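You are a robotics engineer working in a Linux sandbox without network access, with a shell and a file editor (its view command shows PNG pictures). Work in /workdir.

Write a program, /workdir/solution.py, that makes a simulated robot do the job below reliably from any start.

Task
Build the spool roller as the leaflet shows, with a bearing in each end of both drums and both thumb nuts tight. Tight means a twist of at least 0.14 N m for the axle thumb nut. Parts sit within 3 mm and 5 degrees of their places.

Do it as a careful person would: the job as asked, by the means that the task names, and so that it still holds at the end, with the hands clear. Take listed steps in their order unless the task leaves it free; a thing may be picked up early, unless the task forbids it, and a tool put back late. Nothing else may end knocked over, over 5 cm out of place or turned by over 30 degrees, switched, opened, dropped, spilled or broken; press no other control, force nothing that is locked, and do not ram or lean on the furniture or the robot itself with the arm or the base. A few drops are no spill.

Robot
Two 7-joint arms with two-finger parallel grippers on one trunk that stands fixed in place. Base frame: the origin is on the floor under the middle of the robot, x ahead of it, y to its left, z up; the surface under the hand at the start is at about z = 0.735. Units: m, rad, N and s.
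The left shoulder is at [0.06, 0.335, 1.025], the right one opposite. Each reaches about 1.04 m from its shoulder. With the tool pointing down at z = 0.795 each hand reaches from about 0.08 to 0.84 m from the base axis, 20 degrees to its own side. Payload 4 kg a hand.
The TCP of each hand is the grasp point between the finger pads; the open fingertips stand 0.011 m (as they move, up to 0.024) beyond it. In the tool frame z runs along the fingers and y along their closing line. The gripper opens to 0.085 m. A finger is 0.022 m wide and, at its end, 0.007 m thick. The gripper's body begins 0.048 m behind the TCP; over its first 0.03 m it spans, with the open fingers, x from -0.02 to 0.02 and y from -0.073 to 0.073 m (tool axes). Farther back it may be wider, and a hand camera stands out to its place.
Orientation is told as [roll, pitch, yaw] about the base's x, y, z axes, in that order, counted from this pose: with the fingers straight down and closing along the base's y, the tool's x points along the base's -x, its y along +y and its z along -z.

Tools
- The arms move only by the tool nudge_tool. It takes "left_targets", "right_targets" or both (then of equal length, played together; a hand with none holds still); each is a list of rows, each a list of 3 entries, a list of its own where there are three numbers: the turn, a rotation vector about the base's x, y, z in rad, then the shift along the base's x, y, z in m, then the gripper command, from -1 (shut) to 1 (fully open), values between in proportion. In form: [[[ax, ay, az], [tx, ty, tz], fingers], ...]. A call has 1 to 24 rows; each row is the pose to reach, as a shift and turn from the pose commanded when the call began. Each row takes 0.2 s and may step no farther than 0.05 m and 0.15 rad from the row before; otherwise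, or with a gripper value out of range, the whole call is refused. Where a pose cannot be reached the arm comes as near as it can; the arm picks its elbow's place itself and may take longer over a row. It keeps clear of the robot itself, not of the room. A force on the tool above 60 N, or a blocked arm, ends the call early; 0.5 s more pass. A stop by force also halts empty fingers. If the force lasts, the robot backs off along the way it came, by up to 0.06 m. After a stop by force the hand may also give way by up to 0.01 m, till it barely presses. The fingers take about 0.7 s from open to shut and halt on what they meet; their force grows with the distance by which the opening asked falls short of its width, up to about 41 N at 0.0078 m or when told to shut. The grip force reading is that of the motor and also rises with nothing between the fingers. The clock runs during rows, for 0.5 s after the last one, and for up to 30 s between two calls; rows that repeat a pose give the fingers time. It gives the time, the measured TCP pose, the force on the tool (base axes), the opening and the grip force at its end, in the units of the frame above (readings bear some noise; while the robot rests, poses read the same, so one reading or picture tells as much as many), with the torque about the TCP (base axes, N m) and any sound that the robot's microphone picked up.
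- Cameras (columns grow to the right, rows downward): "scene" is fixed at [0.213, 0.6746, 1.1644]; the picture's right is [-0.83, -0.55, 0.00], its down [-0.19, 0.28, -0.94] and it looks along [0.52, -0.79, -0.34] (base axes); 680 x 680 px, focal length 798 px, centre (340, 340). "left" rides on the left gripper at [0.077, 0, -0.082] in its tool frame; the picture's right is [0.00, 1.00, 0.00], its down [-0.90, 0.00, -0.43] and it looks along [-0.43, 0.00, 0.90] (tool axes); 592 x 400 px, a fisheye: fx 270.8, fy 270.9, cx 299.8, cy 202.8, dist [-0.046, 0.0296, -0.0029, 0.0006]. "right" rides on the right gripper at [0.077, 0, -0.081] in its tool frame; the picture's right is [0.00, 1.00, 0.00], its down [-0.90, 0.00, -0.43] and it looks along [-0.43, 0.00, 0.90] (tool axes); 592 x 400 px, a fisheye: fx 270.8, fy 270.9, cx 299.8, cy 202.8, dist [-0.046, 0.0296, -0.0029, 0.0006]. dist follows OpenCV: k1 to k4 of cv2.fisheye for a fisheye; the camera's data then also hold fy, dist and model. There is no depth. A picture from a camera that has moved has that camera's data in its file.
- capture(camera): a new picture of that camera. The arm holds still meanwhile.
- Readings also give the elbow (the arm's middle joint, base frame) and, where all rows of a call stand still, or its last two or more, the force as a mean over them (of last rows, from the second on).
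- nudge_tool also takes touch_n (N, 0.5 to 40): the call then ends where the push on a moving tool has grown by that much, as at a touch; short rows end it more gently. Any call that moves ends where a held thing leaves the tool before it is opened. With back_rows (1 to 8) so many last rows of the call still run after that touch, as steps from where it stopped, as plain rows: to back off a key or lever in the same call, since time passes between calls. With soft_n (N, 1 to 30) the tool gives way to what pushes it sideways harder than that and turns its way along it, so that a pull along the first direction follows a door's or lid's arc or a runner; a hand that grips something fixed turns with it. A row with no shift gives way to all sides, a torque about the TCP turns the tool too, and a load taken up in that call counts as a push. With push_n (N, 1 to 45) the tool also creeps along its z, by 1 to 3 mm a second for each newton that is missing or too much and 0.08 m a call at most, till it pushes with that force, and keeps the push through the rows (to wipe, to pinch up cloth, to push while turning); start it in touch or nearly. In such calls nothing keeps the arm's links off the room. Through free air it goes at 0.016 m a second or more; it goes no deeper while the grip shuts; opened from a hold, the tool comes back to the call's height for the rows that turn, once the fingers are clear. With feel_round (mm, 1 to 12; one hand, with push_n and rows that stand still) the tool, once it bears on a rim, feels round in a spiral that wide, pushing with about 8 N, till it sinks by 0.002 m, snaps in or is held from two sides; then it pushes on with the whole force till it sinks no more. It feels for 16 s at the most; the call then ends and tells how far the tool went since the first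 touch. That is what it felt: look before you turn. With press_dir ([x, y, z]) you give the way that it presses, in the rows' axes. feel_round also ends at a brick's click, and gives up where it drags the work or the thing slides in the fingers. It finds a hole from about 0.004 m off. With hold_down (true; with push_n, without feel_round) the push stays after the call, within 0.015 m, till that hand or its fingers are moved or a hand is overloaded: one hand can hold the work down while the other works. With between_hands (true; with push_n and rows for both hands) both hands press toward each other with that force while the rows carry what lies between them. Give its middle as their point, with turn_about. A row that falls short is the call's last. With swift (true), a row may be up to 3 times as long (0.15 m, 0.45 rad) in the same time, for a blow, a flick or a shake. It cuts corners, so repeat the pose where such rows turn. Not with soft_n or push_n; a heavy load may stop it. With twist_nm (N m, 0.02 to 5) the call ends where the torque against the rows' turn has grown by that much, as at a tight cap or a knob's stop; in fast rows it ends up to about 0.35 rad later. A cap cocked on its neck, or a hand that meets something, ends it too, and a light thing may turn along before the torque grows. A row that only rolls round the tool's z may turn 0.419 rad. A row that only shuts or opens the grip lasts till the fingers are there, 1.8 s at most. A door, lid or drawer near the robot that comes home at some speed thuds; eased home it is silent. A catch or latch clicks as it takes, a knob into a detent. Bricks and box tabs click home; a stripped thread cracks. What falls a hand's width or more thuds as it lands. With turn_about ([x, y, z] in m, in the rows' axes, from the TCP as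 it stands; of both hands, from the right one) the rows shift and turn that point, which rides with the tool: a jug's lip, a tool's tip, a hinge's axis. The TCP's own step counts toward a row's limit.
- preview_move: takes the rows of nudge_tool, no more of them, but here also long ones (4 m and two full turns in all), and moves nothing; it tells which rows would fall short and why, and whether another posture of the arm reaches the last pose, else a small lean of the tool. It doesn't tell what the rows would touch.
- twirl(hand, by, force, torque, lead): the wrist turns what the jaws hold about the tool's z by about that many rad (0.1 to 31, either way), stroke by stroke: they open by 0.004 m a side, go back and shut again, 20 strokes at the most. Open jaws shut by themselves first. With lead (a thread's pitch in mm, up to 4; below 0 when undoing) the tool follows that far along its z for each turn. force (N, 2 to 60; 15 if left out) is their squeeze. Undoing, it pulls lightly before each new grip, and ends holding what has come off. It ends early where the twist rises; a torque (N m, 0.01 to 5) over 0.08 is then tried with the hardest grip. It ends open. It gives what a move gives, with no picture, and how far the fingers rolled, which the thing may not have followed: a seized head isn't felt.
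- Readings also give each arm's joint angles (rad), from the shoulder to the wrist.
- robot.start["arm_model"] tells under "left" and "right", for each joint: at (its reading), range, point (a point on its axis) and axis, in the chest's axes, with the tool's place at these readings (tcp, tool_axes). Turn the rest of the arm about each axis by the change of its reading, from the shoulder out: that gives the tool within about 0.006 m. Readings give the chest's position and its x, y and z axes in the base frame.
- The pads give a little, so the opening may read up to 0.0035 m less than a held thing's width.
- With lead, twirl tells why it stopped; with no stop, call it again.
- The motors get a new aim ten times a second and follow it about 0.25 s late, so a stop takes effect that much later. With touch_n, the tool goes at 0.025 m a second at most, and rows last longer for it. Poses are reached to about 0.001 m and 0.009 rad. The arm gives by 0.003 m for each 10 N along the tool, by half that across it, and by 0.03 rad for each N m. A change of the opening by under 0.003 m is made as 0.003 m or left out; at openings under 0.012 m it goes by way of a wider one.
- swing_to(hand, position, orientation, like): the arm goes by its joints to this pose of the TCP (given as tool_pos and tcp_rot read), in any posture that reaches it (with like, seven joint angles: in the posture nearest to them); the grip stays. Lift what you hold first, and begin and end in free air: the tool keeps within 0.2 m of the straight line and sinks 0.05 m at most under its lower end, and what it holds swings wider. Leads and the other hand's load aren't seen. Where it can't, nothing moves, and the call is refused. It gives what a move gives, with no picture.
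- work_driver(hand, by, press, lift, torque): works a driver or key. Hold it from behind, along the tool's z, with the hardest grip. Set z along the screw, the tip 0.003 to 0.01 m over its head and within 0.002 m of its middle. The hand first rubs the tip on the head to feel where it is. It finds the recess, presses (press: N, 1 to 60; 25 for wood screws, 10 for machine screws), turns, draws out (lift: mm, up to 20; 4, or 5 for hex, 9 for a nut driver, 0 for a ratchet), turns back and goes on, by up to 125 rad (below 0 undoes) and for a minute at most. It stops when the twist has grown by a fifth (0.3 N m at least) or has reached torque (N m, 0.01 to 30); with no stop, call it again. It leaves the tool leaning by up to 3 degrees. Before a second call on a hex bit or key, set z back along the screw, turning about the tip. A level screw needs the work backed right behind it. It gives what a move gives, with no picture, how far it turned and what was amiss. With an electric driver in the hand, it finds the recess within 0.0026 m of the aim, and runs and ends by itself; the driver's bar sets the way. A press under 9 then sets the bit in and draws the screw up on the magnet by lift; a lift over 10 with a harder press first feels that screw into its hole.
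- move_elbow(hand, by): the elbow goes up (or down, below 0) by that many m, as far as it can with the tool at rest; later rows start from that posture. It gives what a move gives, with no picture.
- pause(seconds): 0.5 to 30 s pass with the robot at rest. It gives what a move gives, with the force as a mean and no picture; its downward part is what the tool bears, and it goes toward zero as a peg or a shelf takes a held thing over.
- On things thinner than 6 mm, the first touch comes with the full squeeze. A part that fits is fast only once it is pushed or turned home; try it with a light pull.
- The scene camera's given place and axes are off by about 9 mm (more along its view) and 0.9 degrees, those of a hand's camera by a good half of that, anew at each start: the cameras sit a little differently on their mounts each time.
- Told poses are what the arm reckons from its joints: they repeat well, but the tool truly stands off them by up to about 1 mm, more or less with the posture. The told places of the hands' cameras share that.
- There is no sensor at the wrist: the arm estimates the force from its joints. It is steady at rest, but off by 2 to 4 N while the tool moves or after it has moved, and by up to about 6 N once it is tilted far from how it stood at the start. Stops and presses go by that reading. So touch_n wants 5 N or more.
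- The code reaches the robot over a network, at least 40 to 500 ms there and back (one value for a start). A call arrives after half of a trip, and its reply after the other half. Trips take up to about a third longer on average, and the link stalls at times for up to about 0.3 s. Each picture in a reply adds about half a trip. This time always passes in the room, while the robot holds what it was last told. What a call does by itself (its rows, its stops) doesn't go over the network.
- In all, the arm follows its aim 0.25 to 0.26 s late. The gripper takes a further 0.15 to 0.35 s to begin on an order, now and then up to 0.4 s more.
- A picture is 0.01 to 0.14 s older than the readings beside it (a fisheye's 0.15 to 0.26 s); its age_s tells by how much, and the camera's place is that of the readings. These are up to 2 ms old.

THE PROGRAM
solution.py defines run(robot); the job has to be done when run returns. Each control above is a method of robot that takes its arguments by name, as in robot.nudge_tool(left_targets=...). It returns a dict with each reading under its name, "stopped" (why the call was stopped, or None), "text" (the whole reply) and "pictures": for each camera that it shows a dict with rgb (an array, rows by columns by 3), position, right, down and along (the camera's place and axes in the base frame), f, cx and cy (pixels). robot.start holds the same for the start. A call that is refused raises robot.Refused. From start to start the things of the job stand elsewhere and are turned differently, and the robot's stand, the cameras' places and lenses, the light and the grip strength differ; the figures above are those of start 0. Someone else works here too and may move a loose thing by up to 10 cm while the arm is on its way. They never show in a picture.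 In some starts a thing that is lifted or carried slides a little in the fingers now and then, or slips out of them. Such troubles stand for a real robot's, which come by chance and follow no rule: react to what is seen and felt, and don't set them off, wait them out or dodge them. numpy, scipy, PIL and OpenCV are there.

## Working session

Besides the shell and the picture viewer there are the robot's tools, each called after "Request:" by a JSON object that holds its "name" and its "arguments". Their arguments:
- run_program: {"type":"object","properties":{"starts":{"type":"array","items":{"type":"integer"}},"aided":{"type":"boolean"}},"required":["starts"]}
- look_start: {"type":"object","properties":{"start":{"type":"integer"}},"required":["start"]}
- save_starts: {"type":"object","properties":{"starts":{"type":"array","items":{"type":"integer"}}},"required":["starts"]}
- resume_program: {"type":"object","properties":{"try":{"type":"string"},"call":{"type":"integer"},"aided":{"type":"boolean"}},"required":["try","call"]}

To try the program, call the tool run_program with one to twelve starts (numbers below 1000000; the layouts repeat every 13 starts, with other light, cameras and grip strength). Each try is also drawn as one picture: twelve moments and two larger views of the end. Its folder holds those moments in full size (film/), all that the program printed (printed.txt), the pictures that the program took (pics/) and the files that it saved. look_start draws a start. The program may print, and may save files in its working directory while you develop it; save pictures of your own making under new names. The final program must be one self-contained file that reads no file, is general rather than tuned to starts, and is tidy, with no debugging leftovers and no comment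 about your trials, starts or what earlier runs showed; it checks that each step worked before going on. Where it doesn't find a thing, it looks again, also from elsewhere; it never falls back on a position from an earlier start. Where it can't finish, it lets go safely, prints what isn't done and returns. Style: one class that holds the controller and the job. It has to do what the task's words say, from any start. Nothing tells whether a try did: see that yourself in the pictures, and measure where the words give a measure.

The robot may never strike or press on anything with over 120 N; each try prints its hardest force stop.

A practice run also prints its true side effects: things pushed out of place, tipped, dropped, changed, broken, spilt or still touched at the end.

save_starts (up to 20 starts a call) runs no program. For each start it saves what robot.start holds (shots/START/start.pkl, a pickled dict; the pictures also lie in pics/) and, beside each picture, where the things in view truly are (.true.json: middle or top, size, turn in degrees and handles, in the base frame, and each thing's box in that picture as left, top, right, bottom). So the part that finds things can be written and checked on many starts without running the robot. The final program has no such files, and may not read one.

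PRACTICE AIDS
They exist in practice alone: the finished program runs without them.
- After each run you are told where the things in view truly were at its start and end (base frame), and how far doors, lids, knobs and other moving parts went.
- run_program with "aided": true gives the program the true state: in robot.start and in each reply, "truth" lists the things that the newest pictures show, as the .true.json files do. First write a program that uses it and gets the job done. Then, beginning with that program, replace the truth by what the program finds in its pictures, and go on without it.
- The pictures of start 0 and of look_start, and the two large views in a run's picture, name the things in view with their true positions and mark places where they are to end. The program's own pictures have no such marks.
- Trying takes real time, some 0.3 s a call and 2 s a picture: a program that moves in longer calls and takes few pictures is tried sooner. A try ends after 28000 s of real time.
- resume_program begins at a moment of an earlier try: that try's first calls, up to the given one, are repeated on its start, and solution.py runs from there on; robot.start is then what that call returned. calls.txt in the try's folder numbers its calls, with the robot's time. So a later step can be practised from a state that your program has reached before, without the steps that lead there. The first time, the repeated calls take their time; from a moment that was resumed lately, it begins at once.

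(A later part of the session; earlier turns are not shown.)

```bash
cd /workdir && ls && wc -l src/*.py && cat build.sh lg.sh && cat src/z_dev.py
```

```text
__pycache__
build.sh
core.py
d10.npy
dv.py
geo.py
last.sh
lg.sh
lib.py
m1.py
mock.py
mont.py
mounts.pkl
pics
runs
shots
show.py
solution.py
src
start0
summ.py
sv.py
t1.py
t10.py
t11.py
t12.py
t13.py
t14.py
t2.py
t20.py
t21.py
t3.py
t30.py
t31.py
t4.py
t5.py
t6.py
t7.py
t8.py
t9.py
v
  300 src/a_geometry.py
  203 src/b_vision.py
  180 src/c_finding.py
  154 src/d_planning.py
  726 src/e_builder.py
   99 src/z_dev.py
 1662 total
#!/bin/bash
cd /workdir; cat src/[a-y]_*.py > core.py; cat core.py src/z_dev.py > solution.py
[ -n "$1" ] && echo "$1" >> solution.py
python -c "import ast;ast.parse(open('solution.py').read())"
#!/bin/bash
# lg.sh run "seat name" [nlines] [skip]
awk -v s="== $2" 'index($0,s)==1{f=1} f' runs/$1/dev.log | sed -E 's/ elbow \[.*//; s/stopped in row ([0-9]+) \([a-z]+ hand\): the force on the tool changed.*/TOUCH/; s/ +/ /g; s/\[ /[/g' | cut -c1-${W:-175} | tail -n +$((${4:-0}+1)) | head -n ${3:-60}


# ==== DEV ONLY ====
import pickle, sys, time, traceback, os
np.set_printoptions(suppress=True, precision=4, linewidth=220)
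_LOG = open("dev.log", "w", buffering=1)
_SHOTS = []
_print = print
def _log(*a): _print(*a, file=_LOG)
def print(*a): _print(*a); _log("PRINT", *a)
def _ptxt(hand, T):
    az = azimuth_of(hand, T); d = turn(np.radians(az) * UP)[:, 0]
    return "%s az %.0f tilt %.0f" % (np.round(T[:3, 3], 4), az, np.degrees(np.arctan2(T[:3, 2] @ d, -T[2, 2])))
class Dev(RollerBuilder):
    truth = None
    drop_due = False
    def follow(self, hand, poses, turning=0.14, **stops):
        goal = poses[-1] if poses else self.aim[hand]
        if self.drop_due and self.held[hand] is not None and sys._getframe(1).f_code.co_name == "go":
            self.drop_due = False; share = self.rng.choice([0, self.rng.uniform(), self.rng.uniform(), 1])
            part = poses[:int(round(share * len(poses)))]
            if part: RollerBuilder.follow(self, hand, part)
            _log("    INJECTED DROP at", _ptxt(hand, self.aim[hand]), "share %.2f" % share)
            self.robot.nudge_tool(**{hand + "_targets": [[[0, 0, 0], [0, 0, 0], float((self.width(hand) + 0.004) / 0.0425 - 1)]]})
            poses = [self.aim[hand]] * 4
        try:
            return RollerBuilder.follow(self, hand, poses, turning, **stops)
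        finally:
            r = self.reading; e = twist_between(goal, self.tool(hand))
            _log("  %6.1f %-9s %s %s err %s %.3f w %.1f f %.0f F %s Tz %.2f %s %s" % (r["time"], sys._getframe(1 + (sys._getframe(1).f_code.co_name == "feel")).f_code.co_name[:9], hand[0], _ptxt(hand, self.tool(hand)), np.round(e[:3] * 1e3, 1), np.linalg.norm(e[3:]), self.width(hand) * 1e3, r[hand + "_finger_force"], r[hand + "_force"], r[hand + "_torque"][2],
                 (r["stopped"] or "")[:110], {k: v for k, v in r.items() if not k.startswith(("left", "right", "chest")) and k not in ("text", "time", "stopped", "truth", "pictures", "arm_model")} or ""))
    def look(self, hand):
        self.note(self.robot.pause(seconds=0.5))
        self.aim[hand] = self.tool(hand)
        r = self.robot.capture(camera=hand); self.truth = r.get("truth")
        v = self.view_of(r["pictures"][hand], self.tool(hand) @ self.mount[hand])
        _SHOTS.append(dict(view=v, hand=hand, truth=self.truth, things=[copy_of(t) for t in self.things()], board=self.board.pose, tool=self.tool(hand), mount=self.mount[hand]))
        _log("  look #%d %s (%s) elbow %s q %s" % (len(_SHOTS) - 1, hand, sys._getframe(1).f_code.co_name, self.reading[hand + "_elbow"], self.reading[hand + "_joint angles"]))
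        return v
    def vs_truth(self, thing):
        names = {"bearing": "drum bearing", "drum": "roller drum", "nut": "axle thumb nut"}
        c = [t for t in self.truth or [] if t["name"] == names.get(thing.kind, thing.kind)]
        if not c or thing.pose is None: return ""
        p = apply(thing.pose, (0, -0.004 * (thing.colour == ORANGE), 0.0445 * (thing.kind == "axle cheek")))
        t = min(c, key=lambda t: np.linalg.norm(p - t["centre"]))
        return "TRUE err %s tilt %s yaw %s" % (np.round((p - t["centre"]) * 1e3, 1), t["tilt"], t["yaw"])
    def show(self, tag, thing, before=None):
        if thing.pose is None: return _log("    ", tag, thing.kind, None)
        d = "" if before is None else "moved %s %s" % (np.round(twist_between(before, thing.pose)[:3] * 1e3, 1), np.round(np.degrees(twist_between(before, thing.pose)[3:]), 1))
        _log("    %s %s match %.2f at %s lean %.1f yaw %.1f %s %s" % (tag, thing.kind, thing.match, np.round(thing.pose[:3, 3], 4), tilt_of(thing.pose), heading(thing.pose[:3, 0]), d, self.vs_truth(thing)))
    def refit(self, thing, view, reaches, **changes):
        t = RollerBuilder.refit(self, thing, view, reaches, **changes); self.trials.append(t); return t
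    trials = []
    def measure(self, thing, view):
        before = thing.pose; _SHOTS[-1]["things"] = [copy_of(t) for t in self.things()]
        try: RollerBuilder.measure(self, thing, view); _SHOTS[-1]["things"] = [copy_of(t) for t in self.things()]
        finally: self.show("measure" if thing.pose is not None else "MISSED", self.trials[-1], before)
    def measure_held(self, hand, view):
        part = self.held[hand]; before = part.pose
        try: RollerBuilder.measure_held(self, hand, view); _SHOTS[-1]["things"] = [copy_of(t) for t in self.things()]
        finally:
            for t in self.trials[-2:]: self.show("held" if t.pose is part.pose else " (no)", t, before)
    def adopt(self, thing, found):
        RollerBuilder.adopt(self, thing, found); thing.match = found.match; self.show("adopt", thing)
    def check_seat(self, seat):
        ok = None
        try: ok = RollerBuilder.check_seat(self, seat); return ok
        finally:
            n = len(np.arange(0, (AXLE_TIP + 12) * MM - seat.place[2], 4 * MM))
            if self.base.pose is not None: self.show("seat %s" % ok, max(self.trials[-n:], key=evidence), self.base.pose @ frame(seat.place))
            _SHOTS[-1]["things"] = [copy_of(t) for t in self.things()]
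    def plan_move(self, parts, goals, tilts, hands=HANDS, rough_hold=None):
        t = time.process_time(); m = RollerBuilder.plan_move(self, parts, goals, tilts, hands, rough_hold)
        _log("    plan %.1fs to lean %.0f%s" % (time.process_time() - t, tilt_of(goals[0]), " ROUGH" * bool(rough_hold)), m and ("%s %s cost %.2f %s point %s" % (m.part.kind, m.hand, m.cost, _ptxt(m.hand, m.pick), np.round(apply(np.linalg.inv(m.grip), np.multiply(m.hold[0], MM)) * 1e3, 1))))
        return m
    def plan_stroke(self, seat):
        s = RollerBuilder.plan_stroke(self, seat); _log("    stroke", s.hand, s.tilt, round(s.azimuths[0]), round(s.azimuths[-1])); return s
    def twists(self, hand, unloaded):
        t = RollerBuilder.twists(self, hand, unloaded); _log("    twists %.2f %.2f" % t); return t
    def unwind(self, hand):
        _log("    UNWIND", hand, self.reading[hand + "_joint angles"])
        RollerBuilder.unwind(self, hand); _log("    UNWOUND", _ptxt(hand, self.tool(hand)), self.reading[hand + "_joint angles"], self.reading["stopped"])
    def complete(self, seat):
        _log("==", seat.name)
        if not hasattr(self, "rng"): self.rng = np.random.default_rng(SEED + int(self.robot.start["pictures"]["scene"]["rgb"].sum()) % 100000)
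        self.drop_due = seat.kind in DROPS
        if seat.name == STOP_AT: raise RuntimeError("dev stop")
        RollerBuilder.complete(self, seat)
STOP_AT = None
DROPS, SEED = (), 0
def run(robot):
    b = Dev(robot)
    try: b.build()
    except Exception:
        _log(traceback.format_exc()); _print(traceback.format_exc()[-700:])
    finally:
        _log("END", b.reading["time"], "cpu", time.process_time())
        for s in _SHOTS: s["view"].picture = {k: v for k, v in s["view"].picture.items()}
        pickle.dump(_SHOTS, open("shots.pkl", "wb"))
```

```bash
cd /workdir && cat src/e_builder.py | head -520
```

```text
# ---------------------------------------------------------------- the controller and the job

class RollerBuilder:
    """A failed attempt at anything raises RuntimeError; the step is then made safe and tried again."""

    def __init__(self, robot):
        self.robot, self.reading = robot, robot.start
        self.aim = {hand: self.tool(hand) for hand in HANDS}
        self.opening = {hand: 0.085 for hand in HANDS}
        self.mount = {hand: np.linalg.inv(self.tool(hand)) @ camera_pose(robot.start["pictures"][hand])
                      for hand in HANDS}
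        self.held = {hand: None for hand in HANDS}
        self.steadying = None
        self.board, self.stands = new_thing("board"), NO_SOLIDS
        self.base, self.workplace = new_thing("axle cheek"), np.eye(4)
        self.seats = [SimpleNamespace(name=name if len(places) == 1 else f"{name} {number}", kind=kind,
                                      place=np.array([x, 0, z]) * MM, part=None, tight=False, done=False)
                      for name, kind, places, z in STEPS for number, x in enumerate(places, 1)]
        self.parts = [new_thing(kind) for kind in MODELS for seat in self.seats if seat.kind == kind]

    # ------------------------------------------------------------ the arms

    def tool(self, hand):
        rotation = Rotation.from_euler("xyz", self.reading[hand + "_tcp_rot"]).as_matrix()
        return frame(self.reading[hand + "_tool_pos"], rotation @ np.diag([-1.0, 1.0, -1.0]))

    def width(self, hand):
        return self.reading[hand + "_grip_width"]

    def note(self, reading):
        """Takes a reading in, and with it where the held parts are, if they are still held."""
        self.reading = reading
        for hand, part in self.held.items():
            if part is not None:
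                part.pose = self.tool(hand) @ np.linalg.inv(part.grip)
                if self.width(hand) < 5 * MM:
                    self.held[hand] = None
                    self.forget(part)
                    raise RuntimeError(f"the {part.kind} slipped out of the {hand} hand")

    def follow(self, hand, poses, turning=0.14, **stops):
        """Moves through the poses; False if the robot stopped on the way."""
        rows = []
        for start, end in zip([self.aim[hand]] + poses, poses):
            twist = twist_between(start, end)
            count = 1 + int(max(np.linalg.norm(twist[:3]) / 0.042, np.linalg.norm(twist[3:]) / turning))
            rows += [nudged(start, twist * (k + 1) / count) for k in range(count)]
        fingers = float(np.clip(self.opening[hand] / 0.0425 - 1, -1, 1))
        for first in range(0, len(rows), 24):
            twists = [twist_between(self.aim[hand], row) for row in rows[first:first + 24]]
            targets = [[twist[3:].tolist(), twist[:3].tolist(), fingers] for twist in twists]
            self.reading = self.robot.nudge_tool(**{hand + "_targets": targets}, **stops)
            aim = nudged(self.aim[hand], twists[-1])
            stopped = self.reading["stopped"] or not near(aim, self.tool(hand), 15 * MM, 0.08)
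            self.aim[hand] = self.tool(hand) if stopped else aim
            self.note(self.reading)
            if stopped:
                return False
        return True

    def feel(self, hand, pose, force):
        """Moves gently toward the pose; False if it meets something, which it takes two touches to tell."""
        for _ in range(5):
            before = self.tool(hand)
            if self.follow(hand, [pose], touch_n=force) or near(pose, self.tool(hand), 2.5 * MM):
                return True
            if near(before, self.tool(hand), 3 * MM):
                break
        return False

    def set_fingers(self, hand, opening):
        self.opening[hand] = opening
        self.follow(hand, [self.aim[hand]])

    def grasp(self, hand, width, what, slack=7.5 * MM):
        self.set_fingers(hand, 0)
        if not width - slack < self.width(hand) < width + 2.5 * MM:
            raise RuntimeError(f"the {hand} hand didn't get hold of the {what}")

    def release(self, hand):
        self.held[hand] = None
        self.set_fingers(hand, max(self.width(hand), 0.02) + 12 * MM)

    def load_balls(self, part, grip):
        return as_balls(placed(part.solids, np.linalg.inv(grip)))

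    def body(self, hand):
        """The hand and what it holds, as balls in the tool frame."""
        part, balls = self.held[hand], hand_balls(round(self.opening[hand] or self.width(hand), 3))
        return balls if part is None else np.vstack([balls, self.load_balls(part, part.grip)])

    def hand_in_place(self, hand):
        return placed(hand_solids(self.width(hand)), self.tool(hand))

    def things(self, *excluded):
        return [thing for thing in [self.base] + self.parts
                if thing.pose is not None and not any(thing is other for other in excluded)]

    def obstacles(self, *excluded):
        """The table, the board and all that stands on them."""
        return np.vstack([TABLE_TOP, placed(np.vstack([self.board.solids, LEAFLET]), self.board.pose), self.stands,
                          all_solids(self.things(*excluded, *self.held.values()))])

    def way(self, hand, pose):
        """The direct way if that is clear and in reach, and else one through a pose in which the arm is at ease."""
        solids, balls = np.vstack([self.obstacles(), self.hand_in_place(OTHER[hand])]), self.body(hand)
        for stops in ([], [AT_EASE[hand]], [PARKED[hand]]):
            legs = [route(hand, a, b, balls, solids) for a, b in zip([self.aim[hand]] + stops, stops + [pose])]
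            if None not in legs:
                return sum(legs, [])
        raise RuntimeError(f"the {hand} hand finds no clear way")

    def unwind(self, hand):
        """High above everything, takes the arm back into an easy posture."""
        axes = self.aim[hand][:3, :3]
        self.follow(hand, self.way(hand, frame(ALOFT[hand] + WRIST * (UP + axes[:, 2]), axes)))
        if self.reading["stopped"] or self.aim[hand][2, 3] < ALOFT[hand][2] - 0.05:
            raise RuntimeError(f"the {hand} hand can't get up to unwind its wrist")
        self.reading = self.robot.swing_to(hand=hand, position=ALOFT[hand].tolist(), orientation=[0.0, 0.0, np.pi],
                                           like=EASY_JOINTS)
        self.aim[hand] = self.tool(hand)
        self.note(self.reading)

    def go(self, hand, pose):
        """A wrist that has turned over on the way runs into its limits; it is then unwound."""
        arrived = self.follow(hand, self.way(hand, pose))
        roll, bend, spin = self.reading[hand + "_joint angles"][4:]
        if not self.reading["stopped"] and (not arrived or abs(roll) > 2.3 or bend < 0 and abs(spin) > 2.6):
            self.unwind(hand)
            arrived = self.follow(hand, self.way(hand, pose))
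        if not arrived:
            raise RuntimeError(f"the {hand} hand was stopped on its way")

    def travel(self, hand, pose):
        """Brings the hand to a pose in free air, with the other hand out of the way and the elbow up."""
        if self.steadying != OTHER[hand]:
            self.park(OTHER[hand])
        self.go(hand, pose)
        droop = arm_joints(hand, pose)[0][2] - self.reading[hand + "_elbow"][2]
        if droop > 0.06:
            self.note(self.robot.move_elbow(hand=hand, by=float(droop)))

    def park(self, hand):
        if not near(PARKED[hand], self.aim[hand], 10 * MM):
            self.go(hand, PARKED[hand])

    def rise(self, hand, way=UP):
        pose = raised(self.aim[hand], self.body(hand), way)
        if pose[2, 3] > self.aim[hand][2, 3] + 2 * MM and not self.feel(hand, pose, 15):
            raise RuntimeError(f"the {hand} hand is held back")

    def approach(self, hand, pose, what):
        if not self.feel(hand, pose, 8):
            raise RuntimeError(f"the {hand} hand met something on its way to the {what}")

    # ------------------------------------------------------------ looking

    def view_of(self, picture, pose):
        return SimpleNamespace(picture=picture, pose=pose, hands=np.vstack([self.hand_in_place(h) for h in HANDS]))

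    def look(self, hand):
        self.note(self.robot.pause(seconds=0.5))
        self.aim[hand] = self.tool(hand)
        return self.view_of(self.robot.capture(camera=hand)["pictures"][hand], self.tool(hand) @ self.mount[hand])

    def watch(self, point, unlike=()):
        """A slanting look at the point, from another side than the views that it is to be unlike."""
        def dislike(pose):
            view = SimpleNamespace(picture=self.robot.start["pictures"][side], pose=pose @ self.mount[side])
            sight = unit(point - view.pose[:3, 3])
            alike = max((sight @ unit(point - other.pose[:3, 3]) for other in unlike), default=0)
            blockers = np.vstack([placed(hand_solids(self.width(side)), pose), others])
            hidden = 1 - unhidden(view, point + MM * circle(14, 8)[0], blockers).mean()
            effort = twist_between(self.aim[side], pose)
            return (10 * hidden + 40 * max(alike - 0.85, 0) + 20 * max(-sight[2] - 0.8, 0)
                    + 2 * np.linalg.norm(effort[:3]) + 0.5 * np.linalg.norm(effort[3:]))

        solids, choices = self.obstacles(), []
        others = solids[2:][distances(point[None], solids[2:])[0] > 12 * MM]
        for side in HANDS:
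            if side != self.steadying:
                if self.held[side] is None:
                    self.opening[side] = max(self.opening[side], 0.04)
                poses = [raised(frame(point - turn(np.radians(azimuth) * UP)[:, 0] * ahead, pointing(azimuth, tilt)),
                                self.body(side))
                         for azimuth, (tilt, ahead) in product(AZIMUTHS, ((37, 0.18), (37, 0.12), (10, 0.02)))]
                poses = [shifted(pose, 12 * MM * UP) for pose in poses if np.isfinite(strain(side, pose))]
                choices.append((*cheapest(side, poses, self.body(side), solids, dislike), side))
        cost, pose, side = min(choices, key=lambda choice: choice[0])
        if pose is None:
            raise RuntimeError("no hand can look at that place")
        self.travel(side, pose)
        return self.look(side)

    def refit(self, thing, view, reaches, **changes):
        trial = copy_of(thing, **changes)
        fit([trial], [view], all_solids(self.things(thing)), reaches)
        return trial

    def measure(self, thing, view):
        """Brings the thing's pose up to date; if the view doesn't show it about there, it counts as lost."""
        trial = self.refit(thing, view, (10, 5, 3, 2))
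        if trial.match < 0.45 and trial.expected.sum() > 10:
            self.forget(thing)
            raise RuntimeError(f"the {thing.kind} is no longer where it was")
        thing.pose = trial.pose

    def measure_held(self, hand, view):
        """Finds how the part sits in the fingers: shifted a little across them, or slid down."""
        part, axes = self.held[hand], leaning(azimuth_of(hand, self.aim[hand]), 0)
        turns = (0.3, 1 if part.kind in ("bearing", "nut") else 5, 0.3)
        across, down = (self.refit(part, view, (12, 6, 3, 2), leeway=leeway_of(shift, turns, axes))
                        for shift in ((3, 0.4, 0.05), (0.05, 0.4, 4)))
        best = down if down.pose[2, 3] < part.pose[2, 3] - 1.8 * MM and down.match > 0.95 * across.match else across
        if best.match < 0.35:
            raise RuntimeError(f"the {part.kind} has turned in the fingers")
        part.pose, part.grip = best.pose, np.linalg.inv(best.pose) @ self.tool(hand)

    def forget(self, thing):
        thing.last_seen, thing.pose = thing.pose[:3, 3], None

    def adopt(self, thing, found):
        settle(found, self.board)
        thing.pose, thing.leeway = found.pose, found.leeway
        lift = thing.pose[2, 3] - BOARD - thing.height / 2
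        if thing.stand and abs(lift - thing.stand) < 1 * MM:
            self.stands = np.vstack([self.stands, placed(STANDS[thing.kind], thing.pose)])

    def examine(self, thing, pose, views=()):
        """Finds out how the thing lies near that pose, once two views show it; False if it isn't there."""
        point, views, others = pose[:3, 3], list(views), all_solids(self.things(thing))
        length = heading(pose[:3, 0] if thing.colour == ORANGE else pose[:3, 2])
        for count in (2, 3, 4):
            while len(views) < count:
                views.append(self.watch(point, unlike=views))
            found = identify(thing, point, length, views, self.board, others)
            if not convincing(found, others):
                return False
            if (found.matched.sum(1) > 8).sum() > 1:
                break
        self.adopt(thing, found)
        return True

    def search(self, thing):
        """Looks for a thing, first from three sides where it was last seen and then all over the table."""
        last_seen, views = np.r_[getattr(thing, "last_seen", self.board.pose[:3, 3])[:2], BOARD], []
        spots = list(apply(self.board.pose, list(product((-0.4, -0.2, 0, 0.2, 0.4), (0.06, -0.1, -0.28), [0]))))
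        for spot in sorted([last_seen] * 3 + spots, key=lambda spot: np.linalg.norm(spot - last_seen)):
            if min(np.linalg.norm((spot - shoulder)[:2]) for shoulder in SHOULDER.values()) < 0.9:
                views.append(self.watch(spot, unlike=views[-2:]))
                for found in find_things(thing, views[-1:], self.board, self.things())[:3]:
                    if self.examine(thing, found.pose, views[-1:]):
                        return

    def take_stock(self, seat, afresh):
        """Makes sure of where the roller and a part for the seat are; afresh, of where everything is."""
        for thing in self.things(seat.part, *self.held.values()) if afresh else ():
            if not self.examine(thing, thing.pose):
                self.forget(thing)
        for thing in [self.base] + self.parts:
            if thing.pose is None and (afresh or thing.kind in (seat.kind, self.base.kind)):
                self.search(thing)
        for kind in (self.base.kind, seat.kind):
            if not any(thing.kind == kind for thing in self.things()):
                raise RuntimeError(f"no {kind} is to be seen")

    def calibrate(self, hand):
        """Turns the hand round above the parts, which tells how its camera sits; gives the views."""
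        for shift in (0.0, -0.06, 0.06):
            spot = self.board.pose[:3, 3] + (0, 0.09 * SIDE[hand] + shift, 0.14)
            away = (spot - SHOULDER[hand]) * (1, 1, 0)
            spot -= unit(away) * max(np.linalg.norm(away) - 0.66, 0)
            stops = [frame(spot, pointing(SIDE[hand] * azimuth, 0)) for azimuth in (-165, -125, -55, 15)]
            stops += [frame(spot + (0.02, SIDE[hand] * y, 0.01), pointing(-20 * SIDE[hand], 37)) for y in (-0.03, 0.11)]
            views = []
            for pose in stops:
                self.travel(hand, pose)
                views.append(self.look(hand))
            correction = camera_correction(views, self.board)
            if correction is not None:
                self.mount[hand] = self.mount[hand] @ correction
                return [copy_of(view, pose=view.pose @ correction) for view in views]
        raise RuntimeError(f"the {hand} camera doesn't make out the parts")

    def survey(self):
        views = [self.view_of(picture, camera_pose(picture)) for picture in self.robot.start["pictures"].values()]
        self.board = find_board(views)
        views = self.calibrate("left") + self.calibrate("right")
        fit([self.board], views, NO_SOLIDS, (25, 12, 6, 3, 2))
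        for kind in ("axle cheek", "loose cheek", "drum", "bearing", "nut"):
            wanted = [thing for thing in [self.base] + self.parts if thing.kind == kind]
            for thing, found in zip(wanted, find_things(wanted[0], views, self.board, self.things())):
                self.adopt(thing, found)
        if self.base.pose is not None:
            self.workplace = self.base.pose

    # ------------------------------------------------------------ moving parts

    def plan_placing(self, hand, part, grip, goals, hold):
        """The cost and the tool's pose for letting the part go at, or as near above as it can, one of the goals."""
        balls, solids = hand_balls(hold[2] * MM), self.obstacles(part)
        beneath = np.vstack([solids[:2], solids[np.linalg.norm(solids[:, :2] - goals[0][:2, 3], axis=1) < 3 * MM]])
        on_axle = max(BOARD + (AXLE_TIP - 1.5) * MM - goals[0][2, 3] + part.height / 2, 0)
        for lift in np.arange(0, min(on_axle, 25 * MM) + 1e-6, 0.5 * MM):
            if gaps(hand, shifted(goals[0] @ grip, lift * UP), balls, beneath).min() > 1.1 * MM:
                poses = [shifted(goal @ grip, lift * UP) for goal in goals]
                return cheapest(hand, poses, np.vstack([balls, hand_balls((hold[2] + 12) * MM)]), solids,
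                                lambda pose: np.linalg.norm(twist_between(self.aim[hand], pose)[3:]) * (part is self.held[hand]),
                                [self.load_balls(part, grip)])
        return np.inf, None

    def plan_move(self, parts, goals, tilts, hands=HANDS, rough_hold=None):
        """The best way to take one of the parts to one of the goal poses, or None.

        A rough hold takes a small part as a lump, whichever way it lies.
        """
        best = SimpleNamespace(cost=np.inf)
        rolls = (0, 3, -3, 6, -6, 10, -10) if parts and parts[0].colour == ORANGE else (0,)
        for part, roll, (tilt, cost), flip in product(parts, rolls, tilts.items(), (1, -1)):
            poses, hold = (spun(part.pose[:3, 3]), rough_hold) if rough_hold else (same_poses(part), hold_of(part))
            lean = tilt_of(poses[0])
            last_tilt = tilt + flip * (lean - tilt_of(goals[0]))
            if not -42 < last_tilt < 63 or (flip < 0 and len(poses) > 1 and lean == 0):
                continue
            rotation = turn([np.radians(roll), 0, 0]) @ pointing(90 - 90 * flip, tilt + flip * lean)
            rests = [(pose, floor_under(self.board, pose[:3, 3]) - drop) for pose, drop in ((poses[0], 0), (goals[0], 4 * MM))]
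            grip_cost, grip = design_grip(hold, rotation, rests)
            cost += grip_cost + ((last_tilt - tilt) / 90) ** 2 + (roll / 5) ** 2
            for hand in hands if cost < best.cost else ():
                balls = np.vstack([hand_balls(hold[2] * MM), hand_balls((hold[2] + 16) * MM)])
                pick_cost, pick = cheapest(hand, [pose @ grip for pose in poses], balls, self.obstacles(part),
                                           load=[self.load_balls(part, grip)])
                if cost + pick_cost < best.cost:
                    total = cost + pick_cost + self.plan_placing(hand, part, grip, goals, hold)[0]
                    if total < best.cost:
                        best = SimpleNamespace(cost=total, hand=hand, part=part, grip=grip, pick=pick, hold=hold)
        return best if np.isfinite(best.cost) else None

    def pick(self, move):
        hand, part, width = move.hand, move.part, move.hold[2] * MM
        part.pose, part.hold = move.pick @ np.linalg.inv(move.grip), move.hold
        part.leeway = leeway_of((8, 8, 0.05), (0.02, 0.02, 10 if part.colour == ORANGE else 0.02))
        if not is_level(part.pose):
            part.leeway = leeway_of((4, 4, 0.3), (2, 2, 3))
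        rough = move.hold in ROUGH_HOLDS
        self.opening[hand] = width + 16 * MM
        self.travel(hand, raised(move.pick, self.body(hand)))
        for height in (35 * MM, 0):
            if not rough:
                self.measure(part, self.look(hand))
            pose = part.pose @ move.grip
            self.follow(hand, [shifted(pose, max(self.aim[hand][2, 3] - pose[2, 3], height) * UP)])
            self.approach(hand, shifted(pose, height * UP), part.kind)
        self.grasp(hand, width, part.kind, (21 if rough else 7.5) * MM)
        part.grip = np.linalg.inv(part.pose) @ self.tool(hand)
        self.held[hand] = part
        self.rise(hand)

    def free_spots(self, part, lean, hands=HANDS):
        """Poses with that lean in which the part can rest in the open, and be taken again by one of the hands."""
        def easy(pose):
            return min(cheapest(hand, [pose @ FROM_TOP], hand_balls(0.04), solids)[0] for hand in HANDS) < 2

        spots = np.array(list(product(np.arange(0.46, 0.75, 0.02), np.arange(-0.3, 0.31, 0.02), [BOARD])))
        size, solids = np.linalg.norm(part.solids[:, :6], axis=1).max(), self.obstacles(part)
        floors = floor_under(self.board, spots[:, None] + circle(size + 15 * MM, 8)[0])
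        room = distances(spots, solids[2:]).min(1) - size
        reaches = {hand: np.linalg.norm((spots - SHOULDER[hand])[:, :2], axis=1) for hand in HANDS}
        costs = np.maximum(*reaches.values()) + 5 * np.maximum(0.06 - room, 0)
        costs[(np.ptp(floors, axis=1) > 0) | (np.min([reaches[hand] for hand in hands], 0) > 0.68)] = np.inf
        spots[:, 2] = floors[:, 0] + (part.radius if lean == 90 else part.height / 2)
        poses = [pose for spot in spots[np.argsort(costs)[:24:3]] for pose in spun(spot, lean)]
        return list(filter(easy, poses)) or poses if lean == 90 else poses

    def set_down(self, hand, goals):
        part = self.held[hand]
        cost, pose = self.plan_placing(hand, part, part.grip, goals, part.hold)
        if pose is None:
            raise RuntimeError(f"there is no place to put the {part.kind} down")
        self.travel(hand, raised(pose, self.body(hand)))
        self.feel(hand, shifted(pose, -1 * MM * UP), 6)
        if self.tool(hand)[2, 3] > pose[2, 3] + 15 * MM:
            raise RuntimeError(f"the {part.kind} met something as it was put down")
        self.release(hand)
        self.rise(hand)
        if not self.examine(part, part.pose):
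            self.forget(part)
            raise RuntimeError(f"the {part.kind} didn't stay where it was put")

    def put_back(self):
        for hand, part in self.held.items():
            if part is not None:
                self.set_down(hand, self.free_spots(part, 90 * round(tilt_of(part.pose) / 90)))

    def rearrange(self, parts, hands):
        """Sets a part down where the hands take it more easily, as far the right way up as one grip can turn it."""
        kind = parts[0].kind
        ways = [(lean, None) for lean in {"nut": (0, 90, 180), "loose cheek": (0,)}.get(kind, (0, 180, 90))]
        for lean, rough_hold in ways + [(0, hold) for hold in ROUGH_HOLDS if kind in ("bearing", "nut")]:
            choices = [(self.plan_move([part], goals, TURNING_TILTS, HANDS, rough_hold), goals)
                       for part in parts for goals in [self.free_spots(part, lean, hands)]]
            move, goals = min(choices, key=lambda choice: choice[0].cost if choice[0] else np.inf)
            if move:
                self.pick(move)
                return self.set_down(move.hand, goals)
        raise RuntimeError(f"no hand can take the {kind}")

    def fetch(self, seat, goals, tilts, hands=HANDS):
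        """Takes a part for the seat in a grip that can bring it to a goal; gives the hand."""
        for hand in hands:
            if self.held[hand] is not None:
                return hand
        self.put_back()
        parts = [part for part in self.things() if part.kind == seat.kind]
        for _ in range(5):
            move = self.plan_move([part for part in parts if right_way_up(part)], goals, tilts, hands)
            if move:
                self.pick(move)
                return move.hand
            self.rearrange(parts, hands)
        raise RuntimeError(f"no grip brings a {seat.kind} to its place")

    # ------------------------------------------------------------ fitting parts

    def seat_poses(self, seat, azimuths=AZIMUTHS, lift=0.0):
        pose = self.base.pose @ frame(seat.place + lift * UP)
        return [pose] if seat.kind == "loose cheek" else spun(pose[:3, 3], 0, azimuths)

    def fitting_pose(self, hand, goals):
        part = self.held[hand]
        cost, pose = self.plan_placing(hand, part, part.grip, goals, part.hold)
        if pose is None:
            raise RuntimeError(f"the {part.kind} can't be brought to its place in this grip")
        return pose

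    def sight(self, hand, above):
        """A look from beside the pose, from where the hand and its load hide least of the roller."""
        def hiddenness(pose):
            view = SimpleNamespace(picture=self.robot.start["pictures"][hand], pose=pose @ self.mount[hand])
            mine = np.vstack([hand_solids(self.width(hand)), placed(part.solids, np.linalg.inv(part.grip))])
            return 10 * (1 - unhidden(view, outline, np.vstack([placed(mine, pose), other])).mean())

        part, other = self.held[hand], self.hand_in_place(OTHER[hand])
        outline = apply(self.base.pose, self.base.edges[::5, :3])
        poses = [above] + [shifted(above, offset) for offset in circle(45 * MM, 8)[0]]
        cost, pose = cheapest(hand, poses, self.body(hand), np.vstack([self.obstacles(), other]), hiddenness)
        self.travel(hand, above if pose is None else pose)
        return self.look(hand)

    def line_up(self, hand, goals):
        """Measures the held part and the roller in one picture; gives the pose at which to let the part go."""
        view = self.sight(hand, raised(self.fitting_pose(hand, goals()), self.body(hand)))
        self.measure(self.base, view)
        self.measure_held(hand, view)
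        return self.fitting_pose(hand, goals())

    def lower_onto_axle(self, hand, seat, goals):
        """Just above the axle's tip, the arm's lag is made up for; a part that lands on the tip is tried again."""
        part = self.held[hand]
        for offset in [np.zeros(3), np.zeros(3), *circle(1.2 * MM, 3)[0]]:
            pose = shifted(self.line_up(hand, goals), offset)
            self.travel(hand, raised(pose, self.body(hand)))
            tip = apply(self.base.pose, AXLE_TIP * MM * UP)[2] + part.height / 2
            released = (pose @ np.linalg.inv(part.grip))[2, 3]
            poised = shifted(pose, (tip + 4 * MM - released) * UP)
            if self.feel(hand, poised, 6):
                lag = twist_between(self.tool(hand), poised) * (1, 1, 0, 1, 1, 1)
                last = shifted(pose, -3 * MM * UP * (released < goals()[0][2, 3] + 0.2 * MM))
                if not self.follow(hand, [nudged(poised, lag), nudged(last, lag)], touch_n=6):
                    self.feel(hand, nudged(last, lag), 6)
            if part.pose[2, 3] < released + max(1.5 * MM, 0.4 * (tip - released)):
                seat.part = part
                return
            if part.pose[2, 3] > tip + 1 * MM:
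                part.grip = np.linalg.inv(shifted(part.pose, (tip - part.pose[2, 3]) * UP)) @ self.tool(hand)
            self.rise(hand)
        raise RuntimeError(f"the {part.kind} doesn't go onto its axle")

    def check_seat(self, seat):
        """Looks how high the part sits on its axle; True if it is home."""
        part, views = seat.part, []
        part.pose = self.base.pose @ frame(seat.place)
        lifts = np.arange(0, (AXLE_TIP + 12) * MM - seat.place[2], 4 * MM)
        for _ in range(2):
            views.append(self.watch(part.pose[:3, 3] + part.height / 2 * UP, views))
            self.measure(self.base, views[-1])
            home = self.base.pose @ frame(seat.place)
            best = max((self.refit(part, views[-1], (4, 2, 2), pose=shifted(home, lift * UP), leeway=ON_AXLE)
                        for lift in lifts), key=evidence)
            if best.match > 0.4:
                part.pose = best.pose
                if best.pose[2, 3] < home[2, 3] + 2.2 * MM:
                    return True
        if best.match <= 0.4:
            seat.part = None
            self.forget(part)
            raise RuntimeError(f"the {part.kind} isn't on its axle")
        return False

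    def join(self, seat):
        self.base.solids = np.vstack([self.base.solids, placed(seat.part.solids, frame(seat.place))])
        self.base.edges = np.vstack([self.base.edges, placed_edges(seat.part.edges, frame(seat.place))])
        self.parts = [part for part in self.parts if part is not seat.part]
        seat.done = True

    def press_home(self, seat):
        """Presses a part that has stuck on its axle down with the fingertips."""
        part, choices = seat.part, []
        opening = 0.022 if part.kind == "drum" else 0.013
        top = part.pose[:3, 3] + (part.height / 2 + 2 * MM) * UP
        poses = [frame(top, pointing(azimuth, tilt)) @ frame((11 * MM * (tilt > 0), 0, -fingertip(opening)))
                 for azimuth, tilt in product(AZIMUTHS, (0, 15, 30))]
        for hand in HANDS:
            choices.append((*cheapest(hand, poses, hand_balls(opening), self.obstacles(part)), hand))
        cost, pose, hand = min(choices, key=lambda choice: choice[0])
        if pose is None:
            raise RuntimeError(f"no hand can press the {part.kind} home")
        self.opening[hand] = opening
```

```bash
cd /workdir && sed -n 520,730p src/e_builder.py
```

```text
        self.opening[hand] = opening
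        self.travel(hand, raised(pose, self.body(hand)))
        depth = part.pose[2, 3] - self.seat_poses(seat)[0][2, 3] + 8 * MM
        self.feel(hand, shifted(pose, -depth * UP), 12)
        self.rise(hand)

    def fit_plain_part(self, seat):
        if seat.part is None:
            hand = self.fetch(seat, self.seat_poses(seat), FITTING_TILTS[seat.kind])
            self.lower_onto_axle(hand, seat, lambda: self.seat_poses(seat))
            self.release(hand)
            self.rise(hand)
        if not self.check_seat(seat):
            self.press_home(seat)
            raise RuntimeError(f"the {seat.kind} had stuck on its axle")

    # ------------------------------------------------------------ the thumb nuts

    def plan_stroke(self, seat):
        """The hand, its tilt and grip, and the azimuths, clockwise, through which it can turn the nut."""
        home = self.seat_poses(seat)[0]
        hand = "left" if home[1, 3] > self.base.pose[1, 3] else "right"
        balls, solids, strokes = hand_balls(0.036), self.obstacles(seat.part), []
        facing = heading(home[:3, 3] - SHOULDER[hand])
        for tilt in (0, 12, 20, 28):
            cost, grip = design_grip(HOLDS["nut"], pointing(0, tilt), [(home, home[2, 3] - 7.5 * MM)])
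            load = [self.load_balls(MODELS["nut"], grip)]
            azimuths = [facing + swing for swing in range(150, -151, -STROKE_STEP)]
            usable = [np.isfinite(cheapest(hand, [pose @ grip], balls, solids, load=load)[0])
                      for pose in self.seat_poses(seat, azimuths)]
            runs = [[azimuth for azimuth, _ in run] for good, run in groupby(zip(azimuths, usable), lambda pair: pair[1]) if good]
            strokes += [SimpleNamespace(hand=hand, tilt=tilt, grip=grip, azimuths=run) for run in runs if len(run) > 5]
        if not strokes:
            raise RuntimeError("no hand can turn the nut where the roller stands")
        return max(strokes, key=lambda stroke: 10 * len(stroke.azimuths) - stroke.tilt)

    def steady(self, seat, stroke):
        """Holds the drum on the other axle, clear of the hand that turns, and keeps it from drifting."""
        hand = OTHER[stroke.hand]
        self.opening[hand] = 0.056
        middle = apply(self.base.pose, (-seat.place[0], 0, 35 * MM))
        swept = [placed(hand_solids(0.036), pose @ stroke.grip) for pose in self.seat_poses(seat, stroke.azimuths[::3])]
        poses = [frame(middle, pointing(azimuth, tilt)) @ frame((0, 0, -12 * MM))
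                 for azimuth, tilt in product(AZIMUTHS, (50, 58, 66))]
        balls = np.vstack([hand_balls(0.038), hand_balls(0.056)])
        cost, pose = cheapest(hand, poses, balls, np.vstack([self.obstacles()] + swept), straight=True)
        if pose is None:
            raise RuntimeError("no hand can hold the roller")
        self.travel(hand, raised(pose, balls, -pose[:3, 2]))
        grip = np.linalg.inv(self.base.pose) @ pose
        self.measure(self.base, self.look(hand))
        pose = self.base.pose @ grip
        self.follow(hand, [raised(pose, balls, -pose[:3, 2])])
        self.steadying = hand
        self.approach(hand, pose, "drum")
        self.grasp(hand, 30 * MM, "drum")
        if not near(self.workplace, self.base.pose, 20 * MM, 0.3):
            self.workplace = self.base.pose
        drift = apply(self.base.pose, -seat.place) - apply(self.workplace, -seat.place)
        self.follow(hand, [shifted(pose, -drift)])
        self.base.pose = shifted(self.base.pose, -drift)

    def stop_steadying(self):
        hand = self.steadying
        if hand is not None:
            self.set_fingers(hand, 0.056)
            self.rise(hand, -self.aim[hand][:3, 2])
            self.steadying = None

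    def twists(self, hand, unloaded):
        """The twist on the nut, as the turning hand feels it and as the steadying hand does."""
        holder = OTHER[hand]
        push = np.subtract(self.reading[holder + "_force"], unloaded[holder + "_force"])
        lever = self.tool(holder)[:3, 3] - self.tool(hand)[:3, 3]
        return self.reading[hand + "_torque"][2] - unloaded[hand + "_torque"][2], -np.cross(lever, push)[2]

    def turn_nut(self, hand, nut, grip, azimuths):
        """Turns the nut in the fingers through the azimuths, following its thread; False if it resists."""
        unloaded, home = self.reading, self.base.pose[2, 3] + STEPS[-1][3] * MM
        for first in range(1, len(azimuths), 4):
            poses = []
            for azimuth in azimuths[first:first + 4]:
                nut.pose[2, 3] = max(nut.pose[2, 3] - PITCH * STROKE_STEP / 360, home)
                poses += spun(nut.pose[:3, 3], 0, [azimuth])
            if not self.follow(hand, [pose @ grip for pose in poses], twist_nm=0.6) or self.twists(hand, unloaded)[1] > 0.12:
                return False
        return True

    def regrip_nut(self, stroke, nut, azimuth):
        hand = stroke.hand
        if self.opening[hand] == 0:
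            self.set_fingers(hand, 0.036)
        start = azimuth_of(hand, self.aim[hand])
        azimuths = np.linspace(start, azimuth, 2 + int(abs(azimuth - start) / (7.5 if stroke.tilt else 22)))
        poses = [pose @ stroke.grip for pose in spun(nut.pose[:3, 3], 0, azimuths)]
        self.follow(hand, poses[:1])
        if not self.follow(hand, poses[1:], turning=0.14 if stroke.tilt else 0.4):
            raise RuntimeError(f"the {hand} hand can't turn back round the nut")
        self.grasp(hand, HOLDS["nut"][2] * MM, "nut")

    def tighten(self, stroke, nut):
        """Tries the nut with the fingers closing across the roller, which bears the twist best; True if it is tight."""
        hand = stroke.hand
        start = max(stroke.azimuths[:-4], key=lambda a: abs(leaning(a - 18, 0)[:, 0] @ self.base.pose[:3, 0]))
        self.regrip_nut(stroke, nut, start)
        unloaded, felt = self.reading, []
        for pose in spun(nut.pose[:3, 3], 0, start - np.arange(3, 37, 3)):
            self.follow(hand, [pose @ stroke.grip])
            felt.append(np.mean(self.twists(hand, unloaded)))
        return sorted(felt)[-3] > TIGHT

    def start_nut(self, seat, stroke):
        """Sets a nut on the axle's tip and gives it its first turn."""
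        def on_tip():
            return self.seat_poses(seat, stroke.azimuths[:3], (AXLE_TIP + 7) * MM - seat.place[2])

        for part in self.things(self.base, *self.held.values()):
            if not self.examine(part, part.pose):
                self.forget(part)
                raise RuntimeError("a nut is no longer where it was")
        hand = self.fetch(seat, on_tip(), {stroke.tilt: 0}, [stroke.hand])
        self.steady(seat, stroke)
        self.lower_onto_axle(hand, seat, on_tip)
        self.held[hand], seat.part.pose = None, on_tip()[0]
        start = azimuth_of(hand, self.aim[hand])
        self.turn_nut(hand, seat.part, seat.part.grip, [azimuth for azimuth in stroke.azimuths if azimuth < start + 5])

    def return_to_nut(self, seat, stroke):
        self.steady(seat, stroke)
        self.opening[stroke.hand] = 0.036
        pose = spun(seat.part.pose[:3, 3], 0, stroke.azimuths[:1])[0] @ stroke.grip
        self.travel(stroke.hand, raised(pose, self.body(stroke.hand)))
        self.approach(stroke.hand, pose, "nut")

    def fit_nut(self, seat):
        stroke = self.plan_stroke(seat)
        if seat.part is None:
            self.start_nut(seat, stroke)
        elif not (self.check_seat(seat) and seat.tight):
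            self.return_to_nut(seat, stroke)
        else:
            return
        hand, nut, free, seat.tight = stroke.hand, seat.part, True, False
        for _ in range(4 + 250 // len(stroke.azimuths)):
            self.set_fingers(hand, 0.036)
            if seat.tight:
                break
            self.measure(self.base, self.look(hand))
            nut.pose[:2, 3] = apply(self.base.pose, seat.place)[:2]
            if free:
                self.regrip_nut(stroke, nut, stroke.azimuths[0])
                nut.pose[:2, 3] = apply(self.workplace, seat.place)[:2]
                free = self.turn_nut(hand, nut, stroke.grip, stroke.azimuths)
            else:
                seat.tight, free = self.tighten(stroke, nut) and self.tighten(stroke, nut), True
        self.make_safe()
        if not (self.check_seat(seat) and seat.tight):
            raise RuntimeError("the nut isn't tight yet")

    # ------------------------------------------------------------ the job

    def make_safe(self):
        """Lets go of the roller and leaves both hands above the parts."""
        for hand in sorted(HANDS, key=lambda hand: hand == self.steadying):
            if hand == self.steadying:
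                self.stop_steadying()
                continue
            if self.held[hand] is None and self.opening[hand] == 0:
                self.release(hand)
            self.rise(hand)

    def complete(self, seat):
        for attempt in range(12):
            try:
                self.make_safe()
                if self.base.pose is not None:
                    self.put_back()
                self.take_stock(seat, afresh=attempt % 3 == 2)
                (self.fit_nut if seat.kind == "nut" else self.fit_plain_part)(seat)
                self.join(seat)
                return print(f"{seat.name}: in place")
            except (RuntimeError, self.robot.Refused) as trouble:
                print(f"{seat.name}: {trouble}")
        raise RuntimeError(f"gave up on the {seat.name}")

    def build(self):
        try:
            self.survey()
            for seat in self.seats:
                self.complete(seat)
        except (RuntimeError, self.robot.Refused) as trouble:
            print(trouble)
        for _ in range(3):
            try:
                self.make_safe()
                self.put_back()
                for hand in HANDS:
                    self.park(hand)
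                break
            except (RuntimeError, self.robot.Refused) as trouble:
                print(trouble)
        missing = [seat.name for seat in self.seats if not seat.done]
        print("Not done: " + ", ".join(missing) if missing else "The spool roller is built.")


def run(robot):
    RollerBuilder(robot).build()
```

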